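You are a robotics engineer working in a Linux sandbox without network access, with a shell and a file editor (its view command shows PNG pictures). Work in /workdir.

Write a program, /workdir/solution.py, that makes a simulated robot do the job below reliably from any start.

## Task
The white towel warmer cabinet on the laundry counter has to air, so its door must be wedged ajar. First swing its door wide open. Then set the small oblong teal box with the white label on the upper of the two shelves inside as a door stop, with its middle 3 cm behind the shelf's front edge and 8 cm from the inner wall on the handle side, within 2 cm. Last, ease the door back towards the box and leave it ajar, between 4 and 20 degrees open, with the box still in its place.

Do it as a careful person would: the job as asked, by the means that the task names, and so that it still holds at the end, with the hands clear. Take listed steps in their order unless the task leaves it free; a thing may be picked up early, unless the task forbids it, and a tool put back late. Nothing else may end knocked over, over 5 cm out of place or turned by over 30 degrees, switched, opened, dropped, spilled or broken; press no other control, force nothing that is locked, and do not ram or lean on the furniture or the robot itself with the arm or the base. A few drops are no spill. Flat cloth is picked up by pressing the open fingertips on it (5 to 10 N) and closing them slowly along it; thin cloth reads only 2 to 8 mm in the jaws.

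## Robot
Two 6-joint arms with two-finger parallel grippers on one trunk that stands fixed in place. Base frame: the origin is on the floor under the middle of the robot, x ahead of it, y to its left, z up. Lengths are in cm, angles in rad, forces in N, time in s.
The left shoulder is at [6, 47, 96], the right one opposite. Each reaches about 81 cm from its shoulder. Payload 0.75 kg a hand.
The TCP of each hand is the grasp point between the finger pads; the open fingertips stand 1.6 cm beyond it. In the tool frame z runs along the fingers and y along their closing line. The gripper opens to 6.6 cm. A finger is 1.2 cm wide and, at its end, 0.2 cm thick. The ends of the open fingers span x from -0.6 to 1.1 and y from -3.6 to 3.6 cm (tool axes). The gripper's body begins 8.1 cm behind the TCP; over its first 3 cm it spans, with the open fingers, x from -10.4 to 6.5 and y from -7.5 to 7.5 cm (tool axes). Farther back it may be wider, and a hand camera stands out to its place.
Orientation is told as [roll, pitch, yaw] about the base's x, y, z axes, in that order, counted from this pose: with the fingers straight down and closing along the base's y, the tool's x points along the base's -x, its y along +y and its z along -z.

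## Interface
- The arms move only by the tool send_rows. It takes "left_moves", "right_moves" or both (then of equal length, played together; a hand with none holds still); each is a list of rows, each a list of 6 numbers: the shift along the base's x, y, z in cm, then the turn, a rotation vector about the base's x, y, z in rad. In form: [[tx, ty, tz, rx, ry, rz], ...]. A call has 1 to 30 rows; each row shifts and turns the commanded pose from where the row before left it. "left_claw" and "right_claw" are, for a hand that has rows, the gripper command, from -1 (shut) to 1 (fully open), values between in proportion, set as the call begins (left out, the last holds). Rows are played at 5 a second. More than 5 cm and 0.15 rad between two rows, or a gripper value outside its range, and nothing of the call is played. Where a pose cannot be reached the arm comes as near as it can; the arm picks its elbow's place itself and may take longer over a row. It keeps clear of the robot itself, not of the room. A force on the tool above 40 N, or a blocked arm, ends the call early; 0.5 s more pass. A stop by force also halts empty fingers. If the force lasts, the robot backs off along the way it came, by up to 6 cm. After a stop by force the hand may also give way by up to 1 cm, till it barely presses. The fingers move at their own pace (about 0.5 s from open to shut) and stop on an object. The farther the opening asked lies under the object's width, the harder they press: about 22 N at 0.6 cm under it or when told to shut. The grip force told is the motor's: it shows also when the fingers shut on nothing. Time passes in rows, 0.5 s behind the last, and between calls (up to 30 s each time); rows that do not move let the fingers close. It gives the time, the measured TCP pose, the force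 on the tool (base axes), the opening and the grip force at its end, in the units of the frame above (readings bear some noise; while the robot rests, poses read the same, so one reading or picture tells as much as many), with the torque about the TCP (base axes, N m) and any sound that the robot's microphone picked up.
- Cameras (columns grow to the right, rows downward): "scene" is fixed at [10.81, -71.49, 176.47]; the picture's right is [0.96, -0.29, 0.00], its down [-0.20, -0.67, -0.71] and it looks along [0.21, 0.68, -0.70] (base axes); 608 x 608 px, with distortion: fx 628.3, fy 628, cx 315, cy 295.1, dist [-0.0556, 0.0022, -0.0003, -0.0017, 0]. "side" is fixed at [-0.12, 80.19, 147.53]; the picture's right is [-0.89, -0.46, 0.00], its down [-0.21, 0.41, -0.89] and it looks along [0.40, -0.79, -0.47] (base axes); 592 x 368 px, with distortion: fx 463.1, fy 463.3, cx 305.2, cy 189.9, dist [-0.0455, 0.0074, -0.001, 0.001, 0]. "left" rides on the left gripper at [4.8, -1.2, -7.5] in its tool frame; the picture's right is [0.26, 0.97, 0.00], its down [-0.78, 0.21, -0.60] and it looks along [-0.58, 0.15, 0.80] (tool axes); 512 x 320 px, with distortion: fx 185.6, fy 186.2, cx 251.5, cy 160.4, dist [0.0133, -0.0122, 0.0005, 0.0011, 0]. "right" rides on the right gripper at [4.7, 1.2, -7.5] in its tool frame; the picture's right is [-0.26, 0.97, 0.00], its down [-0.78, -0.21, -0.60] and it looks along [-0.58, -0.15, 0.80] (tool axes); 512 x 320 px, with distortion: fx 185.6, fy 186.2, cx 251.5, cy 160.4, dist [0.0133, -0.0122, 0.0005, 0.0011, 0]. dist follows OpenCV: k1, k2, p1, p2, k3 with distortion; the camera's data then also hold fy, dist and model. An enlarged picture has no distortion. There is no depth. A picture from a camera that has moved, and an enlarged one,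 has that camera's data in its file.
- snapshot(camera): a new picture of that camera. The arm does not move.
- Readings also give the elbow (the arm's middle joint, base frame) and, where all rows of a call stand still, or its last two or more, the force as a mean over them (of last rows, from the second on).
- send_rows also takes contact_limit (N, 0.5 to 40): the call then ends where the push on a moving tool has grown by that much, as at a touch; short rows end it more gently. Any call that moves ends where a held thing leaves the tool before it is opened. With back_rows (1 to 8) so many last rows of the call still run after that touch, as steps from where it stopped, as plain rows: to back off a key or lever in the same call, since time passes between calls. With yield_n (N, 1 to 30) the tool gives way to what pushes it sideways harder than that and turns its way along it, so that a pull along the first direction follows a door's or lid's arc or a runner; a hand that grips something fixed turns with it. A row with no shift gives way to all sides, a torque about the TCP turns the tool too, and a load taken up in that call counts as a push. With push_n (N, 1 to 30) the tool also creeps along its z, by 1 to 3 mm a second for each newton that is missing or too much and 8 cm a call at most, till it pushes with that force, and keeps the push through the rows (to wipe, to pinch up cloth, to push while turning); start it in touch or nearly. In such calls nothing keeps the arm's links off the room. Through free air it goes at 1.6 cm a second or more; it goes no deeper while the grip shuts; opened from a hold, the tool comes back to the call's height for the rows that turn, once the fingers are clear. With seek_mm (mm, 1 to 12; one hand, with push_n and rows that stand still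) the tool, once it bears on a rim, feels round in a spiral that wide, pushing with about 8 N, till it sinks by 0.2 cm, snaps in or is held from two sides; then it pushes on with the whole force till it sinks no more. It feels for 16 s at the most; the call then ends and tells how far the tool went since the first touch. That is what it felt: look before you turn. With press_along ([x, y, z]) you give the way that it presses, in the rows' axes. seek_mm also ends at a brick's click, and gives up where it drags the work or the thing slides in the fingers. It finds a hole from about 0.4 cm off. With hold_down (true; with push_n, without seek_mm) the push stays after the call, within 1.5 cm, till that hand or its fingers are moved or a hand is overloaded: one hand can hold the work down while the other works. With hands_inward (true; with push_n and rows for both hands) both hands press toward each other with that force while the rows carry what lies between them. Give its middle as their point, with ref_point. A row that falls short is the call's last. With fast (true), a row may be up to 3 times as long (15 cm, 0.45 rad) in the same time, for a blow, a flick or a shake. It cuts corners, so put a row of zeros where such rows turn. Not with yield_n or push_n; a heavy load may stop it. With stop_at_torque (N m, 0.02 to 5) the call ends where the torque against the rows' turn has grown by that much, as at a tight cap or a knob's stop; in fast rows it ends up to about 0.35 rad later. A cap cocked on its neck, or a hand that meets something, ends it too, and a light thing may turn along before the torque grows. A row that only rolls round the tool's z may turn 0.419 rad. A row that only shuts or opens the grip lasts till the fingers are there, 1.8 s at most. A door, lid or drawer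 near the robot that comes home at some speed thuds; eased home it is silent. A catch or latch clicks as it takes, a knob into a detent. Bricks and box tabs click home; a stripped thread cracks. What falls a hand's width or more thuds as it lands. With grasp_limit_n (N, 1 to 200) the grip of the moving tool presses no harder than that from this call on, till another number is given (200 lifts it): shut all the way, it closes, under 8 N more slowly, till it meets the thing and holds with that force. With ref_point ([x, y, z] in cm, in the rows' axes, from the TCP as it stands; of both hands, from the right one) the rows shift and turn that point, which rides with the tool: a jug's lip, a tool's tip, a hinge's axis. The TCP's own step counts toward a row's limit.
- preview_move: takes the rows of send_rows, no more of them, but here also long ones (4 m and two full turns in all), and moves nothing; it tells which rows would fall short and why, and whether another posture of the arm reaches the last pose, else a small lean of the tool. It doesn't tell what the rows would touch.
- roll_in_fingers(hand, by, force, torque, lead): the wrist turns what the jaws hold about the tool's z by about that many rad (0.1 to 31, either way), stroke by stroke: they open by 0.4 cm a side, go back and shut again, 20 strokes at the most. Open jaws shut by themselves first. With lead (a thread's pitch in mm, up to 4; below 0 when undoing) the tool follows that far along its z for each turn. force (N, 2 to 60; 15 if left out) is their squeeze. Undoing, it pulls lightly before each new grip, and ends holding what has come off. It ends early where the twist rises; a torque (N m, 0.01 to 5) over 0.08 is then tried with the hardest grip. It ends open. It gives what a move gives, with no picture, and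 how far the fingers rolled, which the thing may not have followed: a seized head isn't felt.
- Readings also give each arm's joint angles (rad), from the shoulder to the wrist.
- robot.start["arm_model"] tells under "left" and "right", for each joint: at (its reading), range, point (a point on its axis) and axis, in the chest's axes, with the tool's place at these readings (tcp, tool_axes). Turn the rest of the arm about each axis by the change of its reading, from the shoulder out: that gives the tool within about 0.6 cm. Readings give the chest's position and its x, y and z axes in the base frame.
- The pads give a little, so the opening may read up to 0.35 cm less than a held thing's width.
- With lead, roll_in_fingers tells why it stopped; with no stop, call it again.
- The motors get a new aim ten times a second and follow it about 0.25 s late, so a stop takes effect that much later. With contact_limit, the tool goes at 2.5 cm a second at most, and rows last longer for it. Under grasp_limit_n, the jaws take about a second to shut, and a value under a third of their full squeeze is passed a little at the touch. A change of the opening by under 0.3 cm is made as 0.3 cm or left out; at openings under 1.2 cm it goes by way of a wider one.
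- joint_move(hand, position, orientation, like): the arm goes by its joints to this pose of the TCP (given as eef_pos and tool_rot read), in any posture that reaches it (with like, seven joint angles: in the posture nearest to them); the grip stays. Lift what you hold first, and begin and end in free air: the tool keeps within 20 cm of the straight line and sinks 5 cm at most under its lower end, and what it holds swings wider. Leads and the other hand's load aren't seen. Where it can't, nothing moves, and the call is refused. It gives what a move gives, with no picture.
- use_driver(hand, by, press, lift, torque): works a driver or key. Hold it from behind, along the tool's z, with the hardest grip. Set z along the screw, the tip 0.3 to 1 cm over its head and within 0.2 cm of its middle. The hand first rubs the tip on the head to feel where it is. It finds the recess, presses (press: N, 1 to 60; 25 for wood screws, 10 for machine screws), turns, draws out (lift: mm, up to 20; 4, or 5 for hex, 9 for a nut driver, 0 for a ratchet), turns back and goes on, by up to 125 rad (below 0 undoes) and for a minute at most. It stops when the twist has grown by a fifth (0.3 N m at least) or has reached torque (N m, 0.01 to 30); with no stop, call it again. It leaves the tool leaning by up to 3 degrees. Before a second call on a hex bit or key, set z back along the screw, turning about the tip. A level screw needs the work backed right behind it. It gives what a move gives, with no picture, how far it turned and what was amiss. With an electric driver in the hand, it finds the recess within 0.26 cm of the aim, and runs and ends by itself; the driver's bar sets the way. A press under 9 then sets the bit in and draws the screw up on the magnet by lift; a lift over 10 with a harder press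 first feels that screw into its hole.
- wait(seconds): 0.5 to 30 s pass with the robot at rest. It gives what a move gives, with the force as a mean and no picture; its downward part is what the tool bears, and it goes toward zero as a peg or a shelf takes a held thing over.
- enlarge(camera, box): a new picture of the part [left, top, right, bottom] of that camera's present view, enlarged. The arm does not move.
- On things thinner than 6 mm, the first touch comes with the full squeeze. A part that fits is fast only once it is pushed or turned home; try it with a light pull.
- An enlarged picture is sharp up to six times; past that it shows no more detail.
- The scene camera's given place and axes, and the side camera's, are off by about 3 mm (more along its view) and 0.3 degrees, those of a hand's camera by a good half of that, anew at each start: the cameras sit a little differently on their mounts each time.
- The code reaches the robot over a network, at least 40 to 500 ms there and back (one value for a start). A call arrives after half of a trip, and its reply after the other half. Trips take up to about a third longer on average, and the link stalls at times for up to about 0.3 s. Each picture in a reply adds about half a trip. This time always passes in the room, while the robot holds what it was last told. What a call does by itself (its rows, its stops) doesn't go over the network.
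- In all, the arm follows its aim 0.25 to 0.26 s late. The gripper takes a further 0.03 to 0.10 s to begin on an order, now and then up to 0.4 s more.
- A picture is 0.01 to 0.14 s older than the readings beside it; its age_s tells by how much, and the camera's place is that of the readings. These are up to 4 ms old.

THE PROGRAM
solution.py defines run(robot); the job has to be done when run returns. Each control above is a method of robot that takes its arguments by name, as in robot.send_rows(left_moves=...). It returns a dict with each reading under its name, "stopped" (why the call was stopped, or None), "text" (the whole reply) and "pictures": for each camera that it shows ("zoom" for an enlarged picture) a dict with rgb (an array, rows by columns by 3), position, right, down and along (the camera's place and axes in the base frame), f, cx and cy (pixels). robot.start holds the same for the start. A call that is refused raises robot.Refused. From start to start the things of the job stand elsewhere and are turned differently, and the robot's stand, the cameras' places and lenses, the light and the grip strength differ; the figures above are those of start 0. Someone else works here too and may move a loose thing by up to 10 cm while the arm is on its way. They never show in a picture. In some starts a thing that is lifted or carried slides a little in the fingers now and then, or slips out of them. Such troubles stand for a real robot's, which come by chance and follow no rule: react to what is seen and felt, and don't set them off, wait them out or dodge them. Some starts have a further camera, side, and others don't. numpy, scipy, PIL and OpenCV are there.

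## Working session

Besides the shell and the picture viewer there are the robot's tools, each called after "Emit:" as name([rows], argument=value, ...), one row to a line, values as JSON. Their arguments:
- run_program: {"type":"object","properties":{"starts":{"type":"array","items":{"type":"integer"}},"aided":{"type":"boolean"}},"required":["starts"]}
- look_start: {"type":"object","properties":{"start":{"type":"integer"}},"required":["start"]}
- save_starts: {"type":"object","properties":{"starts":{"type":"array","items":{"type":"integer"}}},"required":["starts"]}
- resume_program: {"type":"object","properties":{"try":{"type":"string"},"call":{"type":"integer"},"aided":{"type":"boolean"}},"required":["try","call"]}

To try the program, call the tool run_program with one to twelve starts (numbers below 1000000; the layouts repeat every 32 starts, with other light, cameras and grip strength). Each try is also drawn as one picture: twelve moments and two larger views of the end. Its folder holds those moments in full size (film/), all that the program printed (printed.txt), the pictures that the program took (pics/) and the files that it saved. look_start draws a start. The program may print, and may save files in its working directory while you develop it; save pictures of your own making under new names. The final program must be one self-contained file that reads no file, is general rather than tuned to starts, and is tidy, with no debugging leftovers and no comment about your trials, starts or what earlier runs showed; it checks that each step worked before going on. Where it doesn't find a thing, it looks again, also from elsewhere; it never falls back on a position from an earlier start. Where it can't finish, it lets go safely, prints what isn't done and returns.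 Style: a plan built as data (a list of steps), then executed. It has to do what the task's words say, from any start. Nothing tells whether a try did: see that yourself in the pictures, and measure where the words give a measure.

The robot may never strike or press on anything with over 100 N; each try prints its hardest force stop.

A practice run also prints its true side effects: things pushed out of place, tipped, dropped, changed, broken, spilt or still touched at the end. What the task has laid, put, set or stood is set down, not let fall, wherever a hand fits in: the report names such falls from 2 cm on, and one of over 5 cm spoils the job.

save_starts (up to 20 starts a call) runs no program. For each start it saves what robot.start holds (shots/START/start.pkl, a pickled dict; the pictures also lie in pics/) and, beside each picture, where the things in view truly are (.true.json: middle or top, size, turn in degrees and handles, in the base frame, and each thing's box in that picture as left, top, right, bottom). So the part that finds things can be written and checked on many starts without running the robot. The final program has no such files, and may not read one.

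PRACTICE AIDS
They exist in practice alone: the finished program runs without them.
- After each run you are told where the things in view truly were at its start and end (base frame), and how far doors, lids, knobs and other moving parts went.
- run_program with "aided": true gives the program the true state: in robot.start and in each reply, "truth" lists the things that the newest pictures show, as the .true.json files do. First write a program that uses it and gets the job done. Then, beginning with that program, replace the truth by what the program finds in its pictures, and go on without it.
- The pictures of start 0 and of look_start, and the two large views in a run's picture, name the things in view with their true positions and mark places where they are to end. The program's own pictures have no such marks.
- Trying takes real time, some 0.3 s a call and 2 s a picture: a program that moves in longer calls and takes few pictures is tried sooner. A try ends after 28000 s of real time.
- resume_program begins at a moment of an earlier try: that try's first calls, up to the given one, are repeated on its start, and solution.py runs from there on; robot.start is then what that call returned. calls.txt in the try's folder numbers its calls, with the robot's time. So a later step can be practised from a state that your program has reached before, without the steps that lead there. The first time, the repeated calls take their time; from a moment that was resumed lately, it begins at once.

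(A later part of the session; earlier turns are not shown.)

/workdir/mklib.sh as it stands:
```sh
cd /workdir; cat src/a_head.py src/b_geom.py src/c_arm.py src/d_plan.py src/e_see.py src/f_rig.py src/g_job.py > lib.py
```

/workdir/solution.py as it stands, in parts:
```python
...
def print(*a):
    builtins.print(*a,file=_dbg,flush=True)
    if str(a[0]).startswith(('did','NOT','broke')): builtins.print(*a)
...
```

```bash
cd /workdir; cp -r src src_bak5; cat src/e_see.py
```

```text
# ---------------------------------------------------------------- seeing

EDGE_BINS, SCALES = 8, (1.2, 1.7, 2.5, 4, 6, 9, 14)
EDGE, PLAIN, BUSY, RED, DARK, TEAL, WHITE = -1, *range(EDGE_BINS, EDGE_BINS + 6)

# Levels of evidence, and the least lead of the door's best angle over all others.
SEEN, CLEAR, SURE = 25, 35, 70
DOOR_LEAD = 12

# Corners (x, y from the pad, z) of two convex pieces that cover a finger in its own camera.
FINGER_HULLS = ([(x, y, 1.7) for x in (-0.6, 1.1) for y in (-0.05, 0.3)] + [
    (x, y, -4.3) for x, y in ((-2.6, -0.05), (2.2, -0.05), (2.2, 2.6), (-2.6, 2.6))],
    [(x, y, z) for x in (-2.6, 2.6) for y in (-0.05, 4.2) for z in (-3.4, -6.0)])


def blur(image, sigma):
    return cv2.GaussianBlur(image, (0, 0), sigma)


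def ramp(values, low, high):
    return np.clip((values - low) / (high - low), 0, 1)


class View:
    """A picture with maps of its cues; what the robot hides in it counts for nothing."""

    def __init__(self, picture):
        self.picture = picture
        self.frame = pose(picture["position"], np.transpose([picture[k] for k in ("right", "down", "along")]))
        self.size = np.array(picture["rgb"].shape[1::-1])
        self.hidden = np.zeros(picture["rgb"].shape[:2], np.uint8)
        self.rgb = blur(picture["rgb"].astype(np.float32), 0.9)
        self.blurred = {}

    def pixels(self, points):
        """Pixels of points in the camera's axes, and which of them lie in the picture."""
        p = self.picture
        depth = np.maximum(points[..., 2], 0.1)
        x, y = points[..., 0] / depth, points[..., 1] / depth
        k1, k2, p1, p2, k3 = p.get("dist", np.zeros(5))
        r2 = np.minimum(x * x + y * y, 3.0)
        gain = 1 + r2 * (k1 + r2 * (k2 + r2 * k3))
        u = (x * gain + 2 * p1 * x * y + p2 * (r2 + 2 * x * x)) * p["f"] + p["cx"]
        v = (y * gain + 2 * p2 * x * y + p1 * (r2 + 2 * y * y)) * p.get("fy", p["f"]) + p["cy"]
        inside = (points[..., 2] > 0.5) & (u > 1) & (v > 1) & (u < self.size[0] - 2) & (v < self.size[1] - 2)
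        return np.stack([u, v], -1), inside

    def project(self, points):
        return self.pixels(apply(inv(self.frame), points))

    def read(self, image, points):
        """The image's values at the points; 0 for those outside it."""
        uv, inside = self.project(points)
        u, v = np.where(inside[:, None], uv.round(), 0).astype(int).T
        return inside * image[..., v, u]

    def hide_balls(self, middles, radii):
        seen = apply(inv(self.frame), middles)
        for (u, v), depth, radius in zip(self.pixels(seen)[0], seen[:, 2], radii):
            if depth > radius + 2 and max(abs(u), abs(v)) < 3000:
                cv2.circle(self.hidden, (int(u), int(v)), int((radius + 0.7) * self.picture["f"] / depth), 1, -1)

    def hide_fingers(self, tool, opening):
        for side, corners in itertools.product((-1, 1), FINGER_HULLS):
            points = (np.array(corners) + (0, opening / 2, 0)) * (1, side, 1)
            outline = self.project(apply(tool, points))[0].clip(-5000, 5000).astype(np.int32)
            cv2.fillConvexPoly(self.hidden, cv2.convexHull(outline), 1)
        near = cv2.dilate(self.hidden, np.ones((25, 25), np.uint8))
        black = (self.rgb.max(2) < 0.4 * np.percentile(self.rgb.max(2), 90)) & (self.teal() < 0.3)
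        self.hidden = cv2.dilate(near & black.astype(np.uint8), np.ones((7, 7), np.uint8))

    def teal(self):
        red, green, blue = np.moveaxis(self.rgb, 2, 0)
        return ramp((np.minimum(green, 1.15 * blue) - red) / (green + 25), -0.02, 0.14)

    @cached_property
    def cues(self):
        """Maps of the edges, one for each direction, and of the kinds of surface."""
        logs = np.log(self.rgb + 70)
        colour = np.dstack([logs.mean(2), 2 * (logs[..., 0] - logs[..., 1]), 1.7 * (logs[..., 1] - logs[..., 2])])
        gx, gy = (cv2.Sobel(blur(colour, 0.6), cv2.CV_32F, *d) / 8 for d in ((1, 0), (0, 1)))
        along, across = (gx * gx - gy * gy).sum(2), 2 * (gx * gy).sum(2)
        strength, normal = np.sqrt(np.hypot(along, across)), np.arctan2(across, along) / 2
        rows, columns = np.indices(strength.shape, np.float32)
        crest = np.all([strength >= cv2.remap(strength, columns + s * np.cos(normal), rows + s * np.sin(normal),
                                              cv2.INTER_LINEAR) for s in (-1, 1)], 0)
        grain = 1.6 * np.percentile(strength, 30)
        edge = crest * (0.7 * ramp(strength, grain, grain + 0.009) + 0.3 * ramp(strength, grain, 0.05))
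        cues = [edge * ramp(np.cos(2 * normal - 2 * np.pi * b / EDGE_BINS), 0.4, 0.92) for b in range(EDGE_BINS)]
        red, green, blue = np.moveaxis(self.rgb, 2, 0)
        bright = self.rgb.mean(2) / np.percentile(self.rgb.mean(2), 90)
        detail = np.abs(logs.mean(2) - cv2.medianBlur(logs.mean(2), 5)) + 1.5 * strength
        bluish = blur(np.log((blue + 8) / np.sqrt((red + 8) * (green + 8))), 1.0)
        white = ramp(bluish - np.percentile(bluish[bright > 0.6], 30), 0.03, 0.1) * ramp(bright, 0.35, 0.6)
        cues += [ramp(bright, 0.35, 0.6) - 1 - ramp(blur(edge, 1.5), 0, 0.2), ramp(blur(detail, 1.0), 0.015, 0.07),
                 ramp(red / (np.maximum(green, blue) + 10), 1.5, 2.0) * ramp(blue / (green + 5), 0.55, 0.75),
                 1 - ramp(bright, 0.4, 0.75), self.teal(), white * (1 - self.teal())]
        usual = [0] * EDGE_BINS + [-0.4, 0.2, 0.1, 0.5, 0.4, 0.45]
        return [((cue - u) * (self.hidden == 0)).astype(np.float32) for cue, u in zip(cues, usual)]

    def maps(self, scale):
        """All cues blurred to a scale in pixels, one under the other."""
        scale = min(SCALES, key=lambda s: abs(np.log(s / scale)))
        if scale not in self.blurred:
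            lines = [np.minimum(blur(c, scale) * scale * 2.5, 1) for c in self.cues[:EDGE_BINS]]
            lines = [m - 0.8 * cv2.blur(m, (int(6 * scale) + 15,) * 2) for m in lines]
            self.blurred[scale] = np.vstack(lines + [blur(c, 0.8 * scale) for c in self.cues[EDGE_BINS:]])
        return self.blurred[scale]

    def tint(self, points):
        """How teal or red the picture is round each of the points."""
        maps = self.maps(6).reshape(-1, *self.hidden.shape)
        return self.read(np.maximum(maps[TEAL] + 0.3, maps[RED]), points).clip(0)

    def traced(self, frame, marks):
        """The share of the edge marks, as far as the picture could show them, that lies on edges."""
        points, onward = apply(frame, marks[:, :3]), apply(frame, marks[:, :3] + marks[:, 3:6])
        lengths = np.linalg.norm(self.project(onward)[0] - self.project(points)[0], axis=1)
        lengths *= self.read(self.hidden == 0, points)
        edges = self.maps(1.7).reshape(-1, *self.hidden.shape)[:EDGE_BINS].max(0)
        return lengths @ (self.read(edges, points) > 0.25) / max(lengths.sum(), 60)

    def evidence(self, frames, marks, middle, scale):
        """How well the marks fit at each of the frames, which all lie near the frame middle."""
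        if not len(marks):
            return np.zeros(len(frames))
        points, ways, cues, weights = marks[:, :3], marks[:, 3:6], marks[:, 6], marks[:, 7]
        places = self.project(apply(middle, points))[0]
        way = self.project(apply(middle, points + ways))[0] - places
        bins = np.round(np.arctan2(way[:, 0], -way[:, 1]) / np.pi * EDGE_BINS) % EDGE_BINS
        edges = cues == EDGE
        weights = weights.copy()
        weights[edges] /= crowding(places[edges], way[edges], max(scale, 1))
        uv, inside = self.pixels(apply((inv(self.frame) @ frames).astype(np.float32), points).astype(np.float32))
        uv[..., 1] += np.where(edges, bins, cues) * self.size[1]
        uv[~inside] = -10
        return cv2.remap(self.maps(scale), uv.astype(np.float32), None, cv2.INTER_LINEAR) @ weights


def crowding(places, ways, scale):
    """For each edge mark, how many such marks lie on the same stretch of a line in the picture."""
    places, ways = (np.ascontiguousarray(a, np.float32).view(np.complex64) for a in (places, ways))
    lengths = np.abs(ways) + 1e-6
    off = (places.T - places) * np.conj(ways) / lengths
    near = (1 - np.abs(off.real) / np.maximum(lengths, 2)).clip(0) * (1 - np.abs(off.imag) / (2.5 * scale)).clip(0)
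    return near.sum(1)


def dots(points, cue, weight, way=(0, 0, 0)):
    """Marks: rows of a point, the step to the next on an edge, the cue expected there and a weight."""
    points = np.reshape(points, (-1, 3))
    count = len(points)
    return np.column_stack([points, np.broadcast_to(way, points.shape), np.full(count, cue), np.full(count, weight)])


def stroke(a, b, cue=EDGE, weight=1.0, pitch=1.5):
    a, b = np.array(a, float), np.array(b, float)
    count = max(int(np.linalg.norm(b - a) / pitch), 1)
    return dots(a + np.outer((np.arange(count) + 0.5) / count, b - a), cue, weight, (b - a) / count)


def patch(low, high, eye, weights, pitch=4.0):
    """Marks over a flat rectangle for each cue in weights; a slanting view counts for less."""
    points = options(*(np.linspace(a, b, int((b - a) / pitch) + 1 + (b > a)) for a, b in zip(low, high))).T
    sight = points - eye
    slant = np.abs(sight[:, np.argmin(np.subtract(high, low))]) / np.linalg.norm(sight, axis=1)
    return np.vstack([dots(points, cue, weight * slant) for cue, weight in weights.items()])


def outline(corners, rounding, eye, crease=0.3, pitch=1.5):
    """Edge marks of a block with rounded edges as it is seen from the eye."""
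    inner = np.array(corners, float) + [[rounding], [-rounding]]
    marks = [np.zeros((0, 8))]
    for axis, sides in itertools.product(range(3), itertools.product((0, 1), repeat=2)):
        others = [a for a in range(3) if a != axis]
        ends, outward = inner.copy(), np.zeros((2, 3))
        ends[:, others] = inner[sides, others]
        outward[(0, 1), others] = 2 * np.array(sides) - 1
        facing = outward @ (eye - ends[0]) > rounding
        if facing.all() and crease:
            marks.append(stroke(*(ends + 0.7 * rounding * outward.sum(0)), weight=crease, pitch=pitch))
        elif facing.any() and not facing.all():
            rim = np.cross(eye - ends[0], np.eye(3)[axis])
            rim *= np.sign(rim @ outward[~facing][0]) / np.linalg.norm(rim)
            marks.append(stroke(*(ends + rounding * rim), pitch=pitch))
    return np.vstack(marks)


def unshaded(marks, eye, blocks, shrink=0.35):
    """The marks that none of the blocks hides from the eye; all in the marks' frame."""
    keep = np.ones(len(marks), bool)
    for frame, corners in blocks:
        start, end = apply(inv(frame), eye), apply(inv(frame), marks[:, :3])
        limits = np.array(corners, float) + [[shrink], [-shrink]]
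        shares = (limits[:, None] - start) / (end - start + 1e-9)
        keep &= np.maximum(shares.min(0).max(1), 0) >= np.minimum(shares.max(0).min(1), 1)
    return marks[keep]


def cabinet_blocks(angle):
    return [(np.eye(4), c) for c in (BODY, PLINTH, WALLS[0])] + [(door_frame(np.eye(4), angle), DOOR)]


def body_marks(eye, angle):
    """What the cabinet's body shows to an eye in its frame."""
    front = BODY[0][0]
    marks = [outline(BODY, 0.8, eye), outline(PLINTH, 0.4, eye) * ([1] * 7 + [0.7]),
             patch((1.2, -36.2, 83.7), (1.2, -35.4, 85.1), eye, {RED: 3.0}, 0.7),
             patch((5, BODY[0][1], 89), (28, BODY[0][1], 113), eye, {PLAIN: 0.7, WHITE: 1.2}),
             patch((5, -40, BODY[1][2]), (28, -2, BODY[1][2]), eye, {WHITE: 0.6}),
             patch((-16, -54, COUNTER_Z), (24, 0, COUNTER_Z), eye, {WHITE: -0.6}, 5),
             patch((front, -35, 92), (front, -7, 109), eye, {DARK: 1.2})]
    for (y0, z0), (y1, z1) in (MOUTH, RIM):
        marks += [stroke((front, y0 + 1, z), (front, y1 - 1, z)) for z in (z0, z1)]
        marks += [stroke((front, y, z0 + 1), (front, y, z1 - 1)) for y in (y0, y1)]
    marks += [stroke((SHELF_FRONT, -38, z), (SHELF_FRONT, -3.6, z), weight=0.7) for z in (SHELF_Z, SHELF_Z - 1.2)]
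    marks = np.vstack(marks)
    blocks = cabinet_blocks(angle)
    inner = (marks[:, 0] == SHELF_FRONT) & (eye[0] < 0)
    return np.vstack([unshaded(marks[~inner], eye, blocks), unshaded(marks[inner], eye, blocks[1:])])


def door_marks(eye, angle):
    """What the door shows, in the door's frame, to an eye in the cabinet's frame."""
    back = inv(door_frame(np.eye(4), angle))
    eye = apply(back, eye)
    sweep = np.linspace(0, np.pi, 21)
    bow = np.stack([HANDLE[0] * np.sin(sweep) ** 0.55, 0 * sweep + HANDLE[1], HANDLE[2] + 5 * np.cos(sweep)], 1)
    rosettes = [(-0.2, HANDLE[1] + 0.7 * np.cos(a), HANDLE[2] + z + 0.7 * np.sin(a))
                for z in (-5, 5) for a in np.arange(6) * np.pi / 3]
    marks = [outline(DOOR, 0.8, eye), dots(np.nan_to_num(bow), BUSY, 1.3), dots(rosettes, BUSY, 1.0),
             stroke((0, -17.5, 111.1), (0, -11, 111.1), BUSY, 1.0, 1.0),
             patch((0, -33, 89), (0, -2, 108), eye, {PLAIN: 1.0, WHITE: 1.2}),
             patch((DOOR[1][0], -40, 89), (DOOR[1][0], -2, 113), eye, {PLAIN: 0.7, WHITE: 0.9})]
    marks += [stroke((0, HANDLE[1] + y, 92), (0, HANDLE[1] + y, 110), PLAIN, 0.4) for y in (-2.2, 2.6)]
    return unshaded(np.vstack(marks), eye, [(back @ frame, corners) for frame, corners in cabinet_blocks(angle)])


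def climb(judge, start, spread, scales, rng, count=300):
    """The parameters near start with the most evidence, sought from coarse scales to fine ones.

    judge(parameters, middle, scale) gives the evidence; spread is how far each may be off.
    """
    start, spread = np.array(start, float), np.array(spread, float)
    middle, cloud = start, np.diag(spread ** 2) * 1.5
    for scale in scales:
        for _ in range(4):
            tries = np.vstack([middle, rng.multivariate_normal(middle, cloud, count)])
            cost = (((tries - start) / np.maximum(spread, 1e-9)) ** 2).sum(1)
            merit = judge(tries, middle, scale) - 0.7 * cost
            best = tries[np.argsort(-merit)[:count // 10]]
            cloud = 0.25 * cloud + 0.9 * (best - middle).T @ (best - middle) / len(best)
            middle = best.mean(0)
    return middle, float(judge(middle[None], middle, scales[-1])[0])


def cabinet_evidence(view, frames, angles, middle, angle, scale):
    eye = apply(inv(middle), view.frame[:3, 3])
    return (view.evidence(frames, body_marks(eye, angle), middle, scale)
            + view.evidence(door_frame(frames, angles), door_marks(eye, angle), door_frame(middle, angle), scale))


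def on_floor(parameters):
    """Frames from rows of x, y, z and yaw."""
    return pose(parameters[..., :3], rot(2, parameters[..., 3]))


def cabinet_judge(views):
    """Gives the evidence for places of the shut cabinet; those that face the robot have a head start."""
    def judge(tries, middle, scale):
        return (sum(cabinet_evidence(view, on_floor(tries), 0.0, on_floor(middle), 0.0, scale) for view in views)
                - np.minimum((tries[:, 3] / (2.5 * DEG)) ** 2, 30))

    return judge


def seek_cabinet(views, rng):
    """The likeliest places of the shut cabinet, each as its x, y, z and yaw."""
    judge, found = cabinet_judge(views), []
    cell = options(np.arange(-9, 10, 1.5), np.arange(-9, 10, 1.5), [0], np.array([-4, 0, 4]) * DEG).T
    for middle in options((52, 71), np.arange(-30, 70, 19), [0], np.arange(-24, 25, 12) * DEG).T:
        merit = judge(middle + cell, middle, 4)
        found.append((merit.max(), middle + cell[merit.argmax()]))
    return [climb(judge, seed, (2, 2, 0, 3 * DEG), (2.5, 1.7), rng, 120)[0]
            for _, seed in sorted(found, key=lambda f: -f[0])[:5]]


def fit_cabinet(views, hand_view, tool, place, rng):
    """The place near the given one that suits the fixed views and a hand's, which lies a little off its reading."""
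    doubt = np.repeat([0.6, 2.5 * DEG], 3)

    def judge(tries, middle, scale):
        frames, frame = (tool @ inv(moved(tool, p[..., 4:])) @ on_floor(p) for p in (tries, middle))
        return (cabinet_judge(views)(tries, middle, scale) + cabinet_evidence(hand_view, frames, 0.0, frame, 0.0, scale)
                - ((tries[:, 4:] / doubt) ** 2).sum(1))

    best, merit = max((climb(judge, np.r_[place, np.zeros(6)], np.r_[3, 3, 0, 2 * DEG, 1.5 * doubt], scales, rng)
                       for scales in ((9, 6, 4, 2.5, 1.7), (4, 2.5, 1.7, 1.7))), key=lambda fit: fit[1])
    return best[:4], merit


def search_cabinet(views, hands, rng):
    """The shut cabinet's place, its evidence and its lead over any other place; hands are (view, tool)."""
    places = []
    for place in seek_cabinet(views, rng) + seek_cabinet(views + [view for view, _ in hands], rng):
        if all(np.linalg.norm(place[:2] - known[:2]) > 3 for known in places):
            places.append(place)
    fits = [fit_cabinet(views, *hand, place, rng) for place in places for hand in hands]
    best, merit = max(fits, key=lambda fit: fit[1])
    rival = max([m for p, m in fits if np.linalg.norm(p[:2] - best[:2]) > 5], default=0.0)
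    return best, merit, merit - rival


def fit_tool(view, tool, cabinet, angle, doubt, rng):
    """The tool's true pose as the cabinet in its camera shows it, and the evidence for that."""
    def judge(tries, middle, scale):
        return cabinet_evidence(view, tool @ inv(moved(tool, tries)) @ cabinet, tries[:, 6],
                                tool @ inv(moved(tool, middle)) @ cabinet, middle[6], scale)

    spread = [doubt] * 3 + [3 * DEG * doubt] * 3 + [0.7 * DEG * (angle > DEG)]
    best, merit = max((climb(judge, np.r_[np.zeros(6), angle], spread, scales, rng)
                       for scales in ((9, 6, 4, 2.5, 1.7), (6, 4, 2.5, 1.7), (4, 2.5, 1.7))), key=lambda fit: fit[1])
    return moved(tool, best), merit


def fit_door(views, cabinet, expected):
    """The door's angle, and by how much its evidence stands out; the expected angle has a head start."""
    def evidence(angles):
        return np.array([sum(cabinet_evidence(view, cabinet[None], a, cabinet, a, 1.7)[0] for view in views)
                         - min(((a - expected) / (3 * DEG)) ** 2, 14) for a in angles])

    angles = np.arange(0, 106, 1.5) * DEG
    merit = evidence(angles)
    near = (angles[merit.argmax()] + np.arange(-1, 1.1, 0.5) * DEG).clip(0)
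    fine = evidence(near)
    angle = near[fine.argmax()]
    return angle, fine.max() - merit[np.abs(angles - angle) > 8 * DEG].max()


def box_marks(eye):
    """What the box shows to an eye in its frame, whichever of its sides is up."""
    half = BOX_SIZE / 2
    edges = outline((0.04 - half, half - 0.04), 0.15, eye, 0.6, 0.45)
    rim = edges[edges[:, 7] == 1]
    outward = np.cross(rim[:, 3:6], rim[:, :3] - eye)
    outward *= (np.sign((outward * rim[:, :3]).sum(1)) / np.linalg.norm(outward, axis=1))[:, None]
    marks = [edges, dots(rim[:, :3] + 0.6 * outward, TEAL, -0.6)]
    for axis in np.flatnonzero(np.abs(eye) > half):
        low, high = 0.5 - half, half - 0.5
        low[axis] = high[axis] = np.sign(eye[axis]) * half[axis]
        if axis:
            marks.append(patch(low, high, eye, {TEAL: 1.0}, 0.9))
        else:
            corners = [(low[0], y, z) for y, z in ((-2.3, -2.3), (2.3, -2.3), (2.3, 2.3), (-2.3, 2.3))]
            marks += [stroke(corners[k - 1], corners[k], RED, 0.8, 0.45) for k in range(4)]
    return np.vstack(marks)


def shown_box_marks(view, box, blocks):
    """The box's marks that none of the blocks hides from the view."""
    back = inv(box)
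    eye = apply(back, view.frame[:3, 3])
    return unshaded(box_marks(eye), eye, [(back @ frame, corners) for frame, corners in blocks])


def box_evidence(views, frames, middle, scale, blocks):
    """The evidence for the box at each of the frames, at a scale in cm; blocks are what may hide it."""
    total = 0
    for view in views:
        pixels = scale * view.picture["f"] / np.linalg.norm(view.frame[:3, 3] - middle[:3, 3])
        total = total + view.evidence(frames, shown_box_marks(view, middle, blocks), middle, pixels)
    return total


def fit_box(views, box, spread, blocks, rng, scales=(0.8, 0.5, 0.3, 0.15, 0.08), count=300):
    """The box's pose near the given one, and the evidence for it."""
    def judge(tries, middle, scale):
        return box_evidence(views, moved(box, tries), moved(box, middle), scale, blocks)

    best, merit = climb(judge, np.zeros(6), spread, scales, rng, count)
    return moved(box, best), merit


def sight_box(view, box, doubt, blocks, rng):
    """The box's pose if the view shows it near the given one, whose turn is in doubt by an angle; else None."""
    box, merit = fit_box([view], box, (1, 1, 0.5, doubt, doubt, 2.5 * doubt), blocks, rng)
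    marks = shown_box_marks(view, box, blocks)
    rim = marks[(marks[:, 6] == EDGE) & (marks[:, 7] == 1)]
    return box if merit > SEEN and view.traced(box, rim) > 0.66 else None


def learn_marks(view, box):
    """The lines that the view shows on the box's faces, as marks in its frame."""
    eye, half, points = apply(inv(box), view.frame[:3, 3]), BOX_SIZE / 2, []
    for axis in np.flatnonzero(np.abs(eye) > half):
        spans = [np.arange(-h - 0.1, h + 0.1, 0.04) for h in half]
        spans[axis] = [np.sign(eye[axis]) * half[axis]]
        points.append(options(*spans).T)
    points = np.vstack(points)
    edges = view.read(np.array(view.cues[:EDGE_BINS]), apply(box, points))
    clear = np.flatnonzero(edges.max(0) > 0.7)
    clear = clear[::len(clear) // 400 + 1]
    return dots(points[clear], edges.argmax(0)[clear], 100 / max(len(clear), 1))


def fit_grasp(view, marks, grasp, slide, swing, rng):
    """The grasp, after a slide or a swing of up to so much between the pads, and the evidence for it.

    The view's frame is given in the tool's.
    """
    def judge(tries, middle, scale):
        return view.evidence(moved(inv(grasp), tries), marks, moved(inv(grasp), middle), scale)

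    steps = np.arange(-slide, slide, 0.12)
    shifts, seeds = options(steps, [0], steps, [0], [0], [0]).T, [np.zeros(6)]
    for angle in np.linspace(-swing, swing, 9):
        tries = shifts + (0, 0, 0, 0, angle, 0)
        seeds.append(tries[judge(tries, seeds[0], 4).argmax()])
    fits = [climb(judge, seed, (0.3, 0.08, 0.3, 0, swing / 10, 0), (4, 2.5, 1.7), rng, 120) for seed in seeds]
    best, merit = max(fits, key=lambda fit: fit[1] - np.abs(fit[0]) @ (0.5, 0, 0.5, 0, 20, 0))
    return squared(inv(moved(inv(grasp), best))), merit


def turn_to_top(views, box):
    """For a box that stands on its end, the frame whose z points to the red stripe that tops its label."""
    band = options([-BOX_SIZE[0] / 2], np.arange(-1.8, 2, 0.6), np.arange(1.5, 2.8, 0.2)).T

    def redness(view, frame):
        red = np.log((view.rgb[..., 0] + 20) / (view.rgb[..., 1] + 20)) * (view.hidden == 0)
        return np.median(view.read(red, apply(frame, band)).reshape(7, -1), 0).max()

    return max(box @ BOX_TURNS[::2], key=lambda frame: sum(redness(view, frame) for view in views))


def search_box(views, cabinet, blocks, rng):
    """The best of the poses in which the box may rest on the counter or inside the cabinet."""
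    floors = [((-25, 14), (-86, 3), COUNTER_Z), ((4, 16), (-38, -3), SHELF_Z), ((4, 16), (-38, -3), MOUTH[0][1])]
    places = apply(cabinet, np.vstack([options(np.arange(*us), np.arange(*vs), [z]).T for us, vs, z in floors]))
    tint = sum(view.tint(places + (0, 0, 3)) for view in views)
    rests = [pose((0, 0, BOX_SIZE[2] / 2), rot(2, yaw)) for yaw in np.arange(0, 180, 20) * DEG]
    rests += [pose((0, 0, BOX_SIZE[0] / 2), aim(yaw, 0)) for yaw in np.arange(0, 90, 30) * DEG]
    cell = options(*[np.arange(-3.5, 4, 0.7)] * 2, [0], [0], [0], [0]).T
    found = []
    while tint.max() > 0.05 and len(found) < 8 * len(rests):
        seed = places[tint.argmax()]
        tint[np.linalg.norm(places - seed, axis=1) < 5] = 0
        for rest in shifted(np.array(rests), seed):
            merit = box_evidence(views, moved(rest, cell), rest, 0.5, blocks)
            found.append((merit.max(), moved(rest, cell[merit.argmax()])))
    fits = [fit_box(views, box, (1, 1, 0.3, DEG, DEG, 10 * DEG), blocks, rng, (0.4, 0.2, 0.1), 120)
            for _, box in sorted(found, key=lambda f: -f[0])[:6]]
    return max(fits, key=lambda fit: fit[1], default=(None, 0.0))
```

```bash
cd /workdir; cat src/f_rig.py src/x_dev.py src/x_end.py src/x_drop.py; cat q4.py; cat rstat.py; cat pr.sh
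```

```text
# ---------------------------------------------------------------- moving the arms

class Rig:
    """The robot's controls in terms of true tool poses, with the newest readings."""

    def __init__(self, robot):
        self.robot, self.reading = robot, robot.start
        self.arms = {hand: Arm(hand, robot.start) for hand in HANDS}
        self.trims = {camera: np.eye(4) for camera in robot.start["pictures"] if camera not in HANDS}
        self.rng = np.random.default_rng(0)
        self.stopped = False

    def joints(self, hand):
        return self.arms[hand].joints(self.reading)

    def tool(self, hand):
        return self.arms[hand].links(self.joints(hand))[2]

    def opening(self, hand):
        return self.reading[hand + "_grip_width"]

    def view(self, camera):
        """A new picture, with its camera put where it has been found to be."""
        view = View(self.robot.snapshot(camera=camera)["pictures"][camera])
        if camera in HANDS:
            roll, pitch, yaw = self.reading[camera + "_tool_rot"]
            read = pose(self.reading[camera + "_eef_pos"], rot(2, yaw) @ rot(1, pitch) @ rot(0, roll) @ rot(1, np.pi))
            view.frame = self.tool(camera) @ inv(read) @ view.frame
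            view.hide_fingers(self.tool(camera), self.opening(camera))
        else:
            view.frame = self.trims[camera] @ view.frame
        for hand in set(HANDS) - {camera}:
            middles, radii = self.arms[hand].balls(self.joints(hand), self.opening(hand))
            view.hide_balls(middles[0], radii)
        return view

    def fixed_views(self):
        return [self.view(camera) for camera in self.trims]

    def send(self, hand, rows, **settings):
        """Plays the rows; tells whether they ran without a stop."""
        self.reading = self.robot.send_rows(**{hand + "_moves": rows.tolist()}, **settings)
        self.stopped = bool(self.reading["stopped"])
        return not self.stopped

    def grip(self, hand, opening):
        """Opens or shuts the fingers; gives the opening that they reach."""
        if abs(self.opening(hand) - opening) > 0.15:
            self.send(hand, np.zeros((6, 6)), **{hand + "_claw": 2 * opening / JAW_OPEN - 1})
        return self.opening(hand)

    def follow(self, hand, tools, step):
        """Moves through the poses by step cm a row; tells whether the hand got to the last."""
        arm = self.arms[hand]
        way = np.vstack([line(a, b, 5)[1:] for a, b in zip([self.tool(hand), *tools], tools)])
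        postures = np.vstack([self.joints(hand), arm.solve(way)[0]])
        reads = arm.links(postures - arm.offsets)[2]
        moves = change(reads[:-1], reads[1:])
        shifts, turns = np.linalg.norm(moves.reshape(-1, 2, 3), axis=2).T
        swings = np.abs(wrap(np.diff(postures, axis=0))).max(1)
        costs = np.max([shifts / step, turns / (0.04 * step), swings / 0.16], 0) + 1e-6
        along = np.r_[0, np.cumsum(costs)]
        marks = np.linspace(0, along[-1], int(along[-1]) + 2)
        parts = np.minimum(np.searchsorted(along, marks, "right"), len(costs)) - 1
        aims = np.array([moved(reads[i], moves[i] * (at - along[i]) / costs[i]) for i, at in zip(parts, marks)])
        for part in np.array_split(np.arange(1, len(aims)), len(aims) // 20 + 1):
            if not self.send(hand, change(aims[part - 1], aims[part])):
                return False
            if apart(arm.links(self.joints(hand) - arm.offsets)[2], aims[part[-1]]) > 3.0:
                return False
        return True

    def draw_back(self, hand, distance):
        """Backs the hand away along its fingers, taking the move up again after a stop."""
        target = backed(self.tool(hand), distance)
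        return any(self.follow(hand, [target], 1.0) for _ in range(3))

    def settle(self, hand, target, within=0.3, rounds=4):
        """Takes out what the soft joints have left between the hand and the pose."""
        for _ in range(rounds):
            if apart(self.tool(hand), target) < within or not self.follow(hand, [target], 1.0):
                break
        return apart(self.tool(hand), target) < 1.2

    def route(self, hand, target, blocks, care):
        """Tool poses from here to the target, or None. Care, from 0 to 1, widens the margins on the way."""
        arm, opening = self.arms[hand], self.opening(hand)
        ends = np.array([self.joints(hand), arm.solve(target)[0]])
        radii = arm.balls(ends, opening)[1]
        wanted = np.r_[care * np.array([0.9, 0.4, 0.08]), np.full_like(radii, 0.35 + 0.15 * care)]

        def margins(q):
            """The bends of elbow and wrist, the room in the joints, and each ball's gap in tens of cm."""
            return np.column_stack([q[:, 2], q[:, 4], arm.room(q), arm.gaps(q, opening, blocks) / 10])

        at_ends = margins(ends)

        def slack(q):
            far = np.maximum(np.linalg.norm(q[:, None] - ends, axis=-1, keepdims=True) - 0.1, 0)
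            return (margins(q) - np.minimum((at_ends - 0.04 + 0.4 * far).min(1), wanted)).min(1)

        way = line(self.tool(hand), target, 40)
        postures = arm.solve(way)[0]
        if np.abs(np.diff(np.vstack([ends[0], postures]), axis=0)).max() < 0.25 and slack(postures).min() >= 0:
            return way
        corners = find_route(*ends, slack, self.rng)
        if corners is None:
            return None
        return arm.links(np.vstack([np.linspace(a, b, int(np.abs(b - a).max() / 0.03) + 2)[1:]
                                    for a, b in itertools.pairwise(corners)]))[2]

    def travel(self, hand, target, blocks, step=2.5):
        """Moves through free air, round the blocks and the other arm; tells whether the hand got there."""
        blocks = blocks + self.arms[OTHER[hand]].blocks(self.joints(OTHER[hand]))
        for _ in range(4):
            ways = (self.route(hand, target, blocks, care) for care in (1, 0.5, 0))
            way = next((way for way in ways if way is not None), None)
            if way is None:
                break
            if self.follow(hand, way, step):
                return True
            if self.stopped:
                break
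        return False


import pickle,time
np.set_printoptions(suppress=True,linewidth=220)
import builtins
_dbg=open('debug.txt','w') if __name__!='solution' else None
def print(*a):
    builtins.print(*a,file=_dbg,flush=True)
    if str(a[0]).startswith(('did','NOT','broke')): builtins.print(*a)
def yaw_of(f): return np.arctan2(f[1,0],f[0,0])
class Spy:
    def __init__(s,r): s.r=r; s.start=r.start; s.Refused=r.Refused; s.truth={t['name']:t for t in r.start.get('truth',[])};s.n=0;s.log=[];s.last=r.start
    def __getattr__(s,n):
        def f(**k):
            o=getattr(s.r,n)(**k);s.n+=1
            for t in o.get('truth',[]): s.truth[t['name']]=t
            if 'time_s' in o: s.last=o
            if n=='send_rows':
                h='left' if 'left_moves' in k else 'right'
                ex=[l for l in o['text'].split('\n') if not l.startswith(('left','right','chest','time','stops so far'))]
                print('   #%d t%.0f'%(s.n,o['time_s']),h[0],len(k[h+'_moves']),np.round(o[h+'_eef_pos'],1),'F',np.round(o[h+'_wrist_force']).astype(int),'w',o[h+'_grip_width'],o[h+'_gripper_force'],np.round(np.delete(o[h+'_joint angles'],2),1),ex or '')
            if n=='snapshot':
                s.log.append(dict(n=s.n,id=id(o['pictures'][k['camera']]),cam=k['camera'],reading={a:b for a,b in s.last.items() if a not in('pictures','text','truth')},pic=dict(o['pictures'][k['camera']],rgb=cv2.imencode('.png',o['pictures'][k['camera']]['rgb'])[1]),truth=dict(s.truth),fits=[]))
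            return o
        return f
def _wrap(name,after):
    f=globals()[name]
    def g(*a,**k):
        r=f(*a,**k);after(r,*a,**k);return r
    globals()[name]=g
_run=run
def run(robot):
    spy=Spy(robot);J=[];depth=[0]
    if NO_SIDE: spy.start=dict(spy.start,pictures={k:v for k,v in spy.start['pictures'].items() if k!='side'})
    if 'hook' in globals(): hook(spy,J)
    init=Job.__init__
    def init2(s,r): init(s,r);J.append(s)
    Job.__init__=init2
    def entry(v): return next(e for e in spy.log[::-1] if e['id']==id(v.picture))
    def tbox():
        b=spy.truth.get('slide box');return b and (b['centre'],b['yaw'],b['tilt'])
    def a_tool(r,view,tool,cab,angle,*a):
        c=change(tool,r[0]);print('  look #%d'%spy.n,c[:3].round(2),(c[3:]/DEG).round(1),'merit %.0f'%r[1])
        spy.log[-1]['fits'].append(('cab',r[0]@inv(tool)@view.frame,cab,angle,r[1]))
    def a_box(r,views,*a,**k):
        if len(a)>4: return
        mk=shown_box_marks(views[0],r[0],a[2]);tr=views[0].traced(r[0],mk[(mk[:,6]==EDGE)&(mk[:,7]==1)])
        print('  box #%d'%spy.n,r[0][:3,3].round(2),'yaw %.1f pitch %.1f'%(yaw_of(r[0])/DEG,-np.arcsin(r[0][2,0])/DEG),'merit %.0f traced %.2f'%(r[1],tr),tbox())
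        entry(views[0])['fits'].append(('box',views[0].frame,r[0],0,r[1]))
    def a_grasp(r,view,*a):
        gp=r[0];b=J[0].rig.tool(J[0].hand)@inv(gp)
        print('  held #%d'%spy.n,gp[:3,3].round(2),'dip %.1f'%(np.arctan2(-gp[2,2],gp[0,2])/DEG),'->',b[:3,3].round(2),'yaw %.1f pitch %.1f'%(yaw_of(b)/DEG,-np.arcsin(b[2,0])/DEG),'merit %.0f'%r[1],tbox())
        spy.log[-1]['fits'].append(('box',view.frame,inv(gp),0,r[1]))
    _wrap('fit_grasp',a_grasp)
    def a_sbox(r,views,*a):
        print('  search box #%d'%spy.n,r[0] is not None and (r[0][:3,3].round(2),round(yaw_of(r[0])/DEG),round(np.arcsin(r[0][2,0])/DEG)),'merit %.0f'%r[1],tbox())
        if r[0] is not None:
            for v in views: entry(v)['fits'].append(('box',v.frame,r[0],0,r[1]))
    def a_door(r,views,cab,ex):
        print('  door #%d %.1f lead %.0f expected %.1f true'%(spy.n,r[0]/DEG,r[1],ex/DEG),spy.truth.get('towel warmer door',{}).get('now'))
        for v in views: entry(v)['fits'].append(('cab',v.frame,cab,r[0],r[1]))
    _wrap('fit_tool',a_tool);_wrap('fit_box',a_box);_wrap('search_box',a_sbox);_wrap('fit_door',a_door)
    _wrap('search_cabinet',lambda r,*a:print('  cabinet',r[0][:2].round(2),round(r[0][3]/DEG,2),'merit %.0f lead %.0f'%r[1:],spy.truth.get('towel warmer door',{}).get('pivot')))
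    _wrap('plan_push',lambda r,*a:print('  plan push %.1f'%r[0],r[1],r[2][:3],(r[2][3:]/DEG).round(),'%.0f'%(r[3]/DEG)))
    _wrap('plan_pick',lambda r,*a:print('  plan pick %.1f'%r[0],r[1],r[3][:3,3],'dip %.0f'%(np.arctan2(-r[3][2,2],r[3][0,2])/DEG)))
    try: _run(spy)
    finally:
        pickle.dump(spy.log,open('log.pkl','wb'))
        print('END',{h:((a.offsets/DEG).round(1),(a.shoulder-a.mount).round(1)) for h,a in J[0].arms.items()},'cpu %.0f'%time.process_time())
def hook(spy,J):
    state=dict(left=1)
    place0=Job.place_box
    def place(s):
        rig,h=s.rig,s.hand;box=s.box
        if state['left']>0 and box[2,3]<90:
            state['left']-=1
            T=lambda:(rig.view(h),rig.view('scene'),spy.truth.get('slide box'))[2]
            rig.follow(h,[shifted(box@s.grasp,(2,0,7.5))],1.0)
            for lim in (2.0,1.5,1.2,1.0):
                rig.send(h,np.zeros((6,6)),grasp_limit_n=lim);b=T()
                if b['tilt']>60 or rig.opening(h)<4: break
            rig.send(h,np.zeros((6,6)),grasp_limit_n=200);b=T()
            print('HOOK',lim,rig.tool(h)[:3,3].round(1),b['centre'],b['tilt'],rig.opening(h))
            if rig.opening(h)>4 and b['tilt']>60:
                for _ in range(2):
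                    rig.follow(h,[moved(rig.tool(h),np.array([0,0,0,0,(90-b['tilt'])*DEG,0]))],1.0);b=T()
                rig.follow(h,[shifted(rig.tool(h),(0,0,86.4-b['centre'][2]))],1.0)
                s.let_go();b=T();print('HOOK stood',b['centre'],b['tilt']);return False
        return place0(s)
    PLAN[6]=PLAN[6]._replace(act=place)
def hook(spy,J):
    import os
    rnd=np.random.default_rng(int.from_bytes(os.urandom(4),'big'))
    state=dict(left=3,at=None,on=False)
    sd=Job.set_down;fo=Rig.follow
    def set_down(s,boxes):
        state['on']=state['left']>0 and boxes[0][2,3]>100
        state['at']=rnd.uniform(*DROP_RANGE)
        try: return sd(s,boxes)
        finally: state['on']=False
    def follow(s,hand,tools,step):
        j=J[0]
        if state['on'] and j.hand==hand:
            at=state['at'];part=None
            if len(tools)>5 and at<1: part=tools[:max(int(at*len(tools)),1)]
            elif len(tools)==1 and at>=1 and apart(s.tool(hand),tools[0])>8: part=[line(s.tool(hand),tools[0],21)[int((at-1)*20)]]
            if part is not None:
                fo(s,hand,part,step);state['on']=False;state['left']-=1
                print('DROP at %.2f'%at,apply(inv(j.cabinet),(s.tool(hand)@inv(j.grasp))[:3,3]).round(1))
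                s.grip(hand,JAW_OPEN);s.grip(hand,0.0);return False
        return fo(s,hand,tools,step)
    Job.set_down=set_down;Rig.follow=follow
DROP_RANGE=(0.3,2.0)
import lib,dev,sys,time
from lib import *
start=dev.load(0)[0]
arms={h:Arm(h,start) for h in HANDS}
for xy in ((59.9,44.8),(64.9,44.8),(59.9,19.8),(64.9,14.8)):
    cab=pose((*xy,0));print(xy)
    for uv in ((-19,-44),(-14,-47),(-9,-41),(-5,-34)):
        out=[]
        for yaw in (0,25,-25,90,180,-90):
            box=cab@pose((*uv,COUNTER_Z+5.5),aim(yaw*DEG,0));t=time.time()
            m,h,b,g=plan_pick(arms,cab,96*DEG,box)
            ms=plan_set_down(arms[h],cab,96*DEG,g[None],resting_poses(cab,[BOX_GOAL]))[0][0]
            out.append('%4d:%s %.1f/%.1f %s d%3.0f a%.1f'%(yaw,h[0],m,ms,'UP' if b[:3,2]@box[:3,2]>.9 else '--',np.arctan2(-g[2,2],g[0,2])/DEG,g[0,3]))
        print('  ',uv,' |'.join(out),'%.1fs'%(time.time()-t))
import sys,re,glob,pickle,os
import numpy as np
for d in sys.argv[1:]:
    t=open(d+'/debug.txt').read()
    cams=sorted({f.split('_')[-1][:-4] for f in os.listdir(d+'/pics') if f.endswith('.png')})
    cab=re.search(r'cabinet .* merit (\d+) lead (-?\d+)',t).groups()
    doors=[(float(a),float(l),float(tr) if tr!='None' else np.nan) for a,l,tr in re.findall(r'door #\d+ ([-\d.]+) lead (-?\d+) expected [-\d.]+ true (\S+)',t)]
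    doors=np.array(doors)
    looks=[int(x) for x in re.findall(r'look #.* merit (-?\d+)',t)]
    boxes=[int(x) for x in re.findall(r'  box #.* merit (-?\d+)',t)]
    sb=[int(x) for x in re.findall(r'search box #.* merit (-?\d+)',t)]
    held=[int(x) for x in re.findall(r'held #.* merit (-?\d+)',t)]
    F=[(np.linalg.norm([float(v) for v in f.split()]),n) for n,f in re.findall(r'#(\d+) t\d+ .* F \[([-\d ]+)\]',t)]
    push=re.findall(r'plan push ([-\d.]+) (\w)\w+ .* (\d+)\n',t)
    print(d[5:],'side' if 'side' in cams else 'NOSIDE','cab',cab,'doorlead',doors[:,1].min(),'derr %.1f'%np.nanmax(abs(doors[:,0]-doors[:,2])),'look',min(looks),'box',sorted(boxes)[:2],'sb',min(sb),'held',sorted(held)[:3],'F %.0f #%s'%max(F),' '.join('%s%s>%s'%(b,a,c) for a,b,c in push), re.search(r'cpu \d+',t).group())
sed -e "s/\['stops so far[^']*'\]//" -e 's/  */ /g' "$1/debug.txt" | grep -v "^{" | cut -c1-${2:-200}
```

```bash
cd /workdir; sh mklib.sh; cp lib.py solution.py; awk 'length>120' solution.py; grep -n "truth\|debug\|pickle\|open(" solution.py; python -c "import solution; print(len(solution.PLAN))"; wc -l solution.py
```

```text
1253:    def check_open(self):
1417:    def keep_open(self):
12
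1510 solution.py
```

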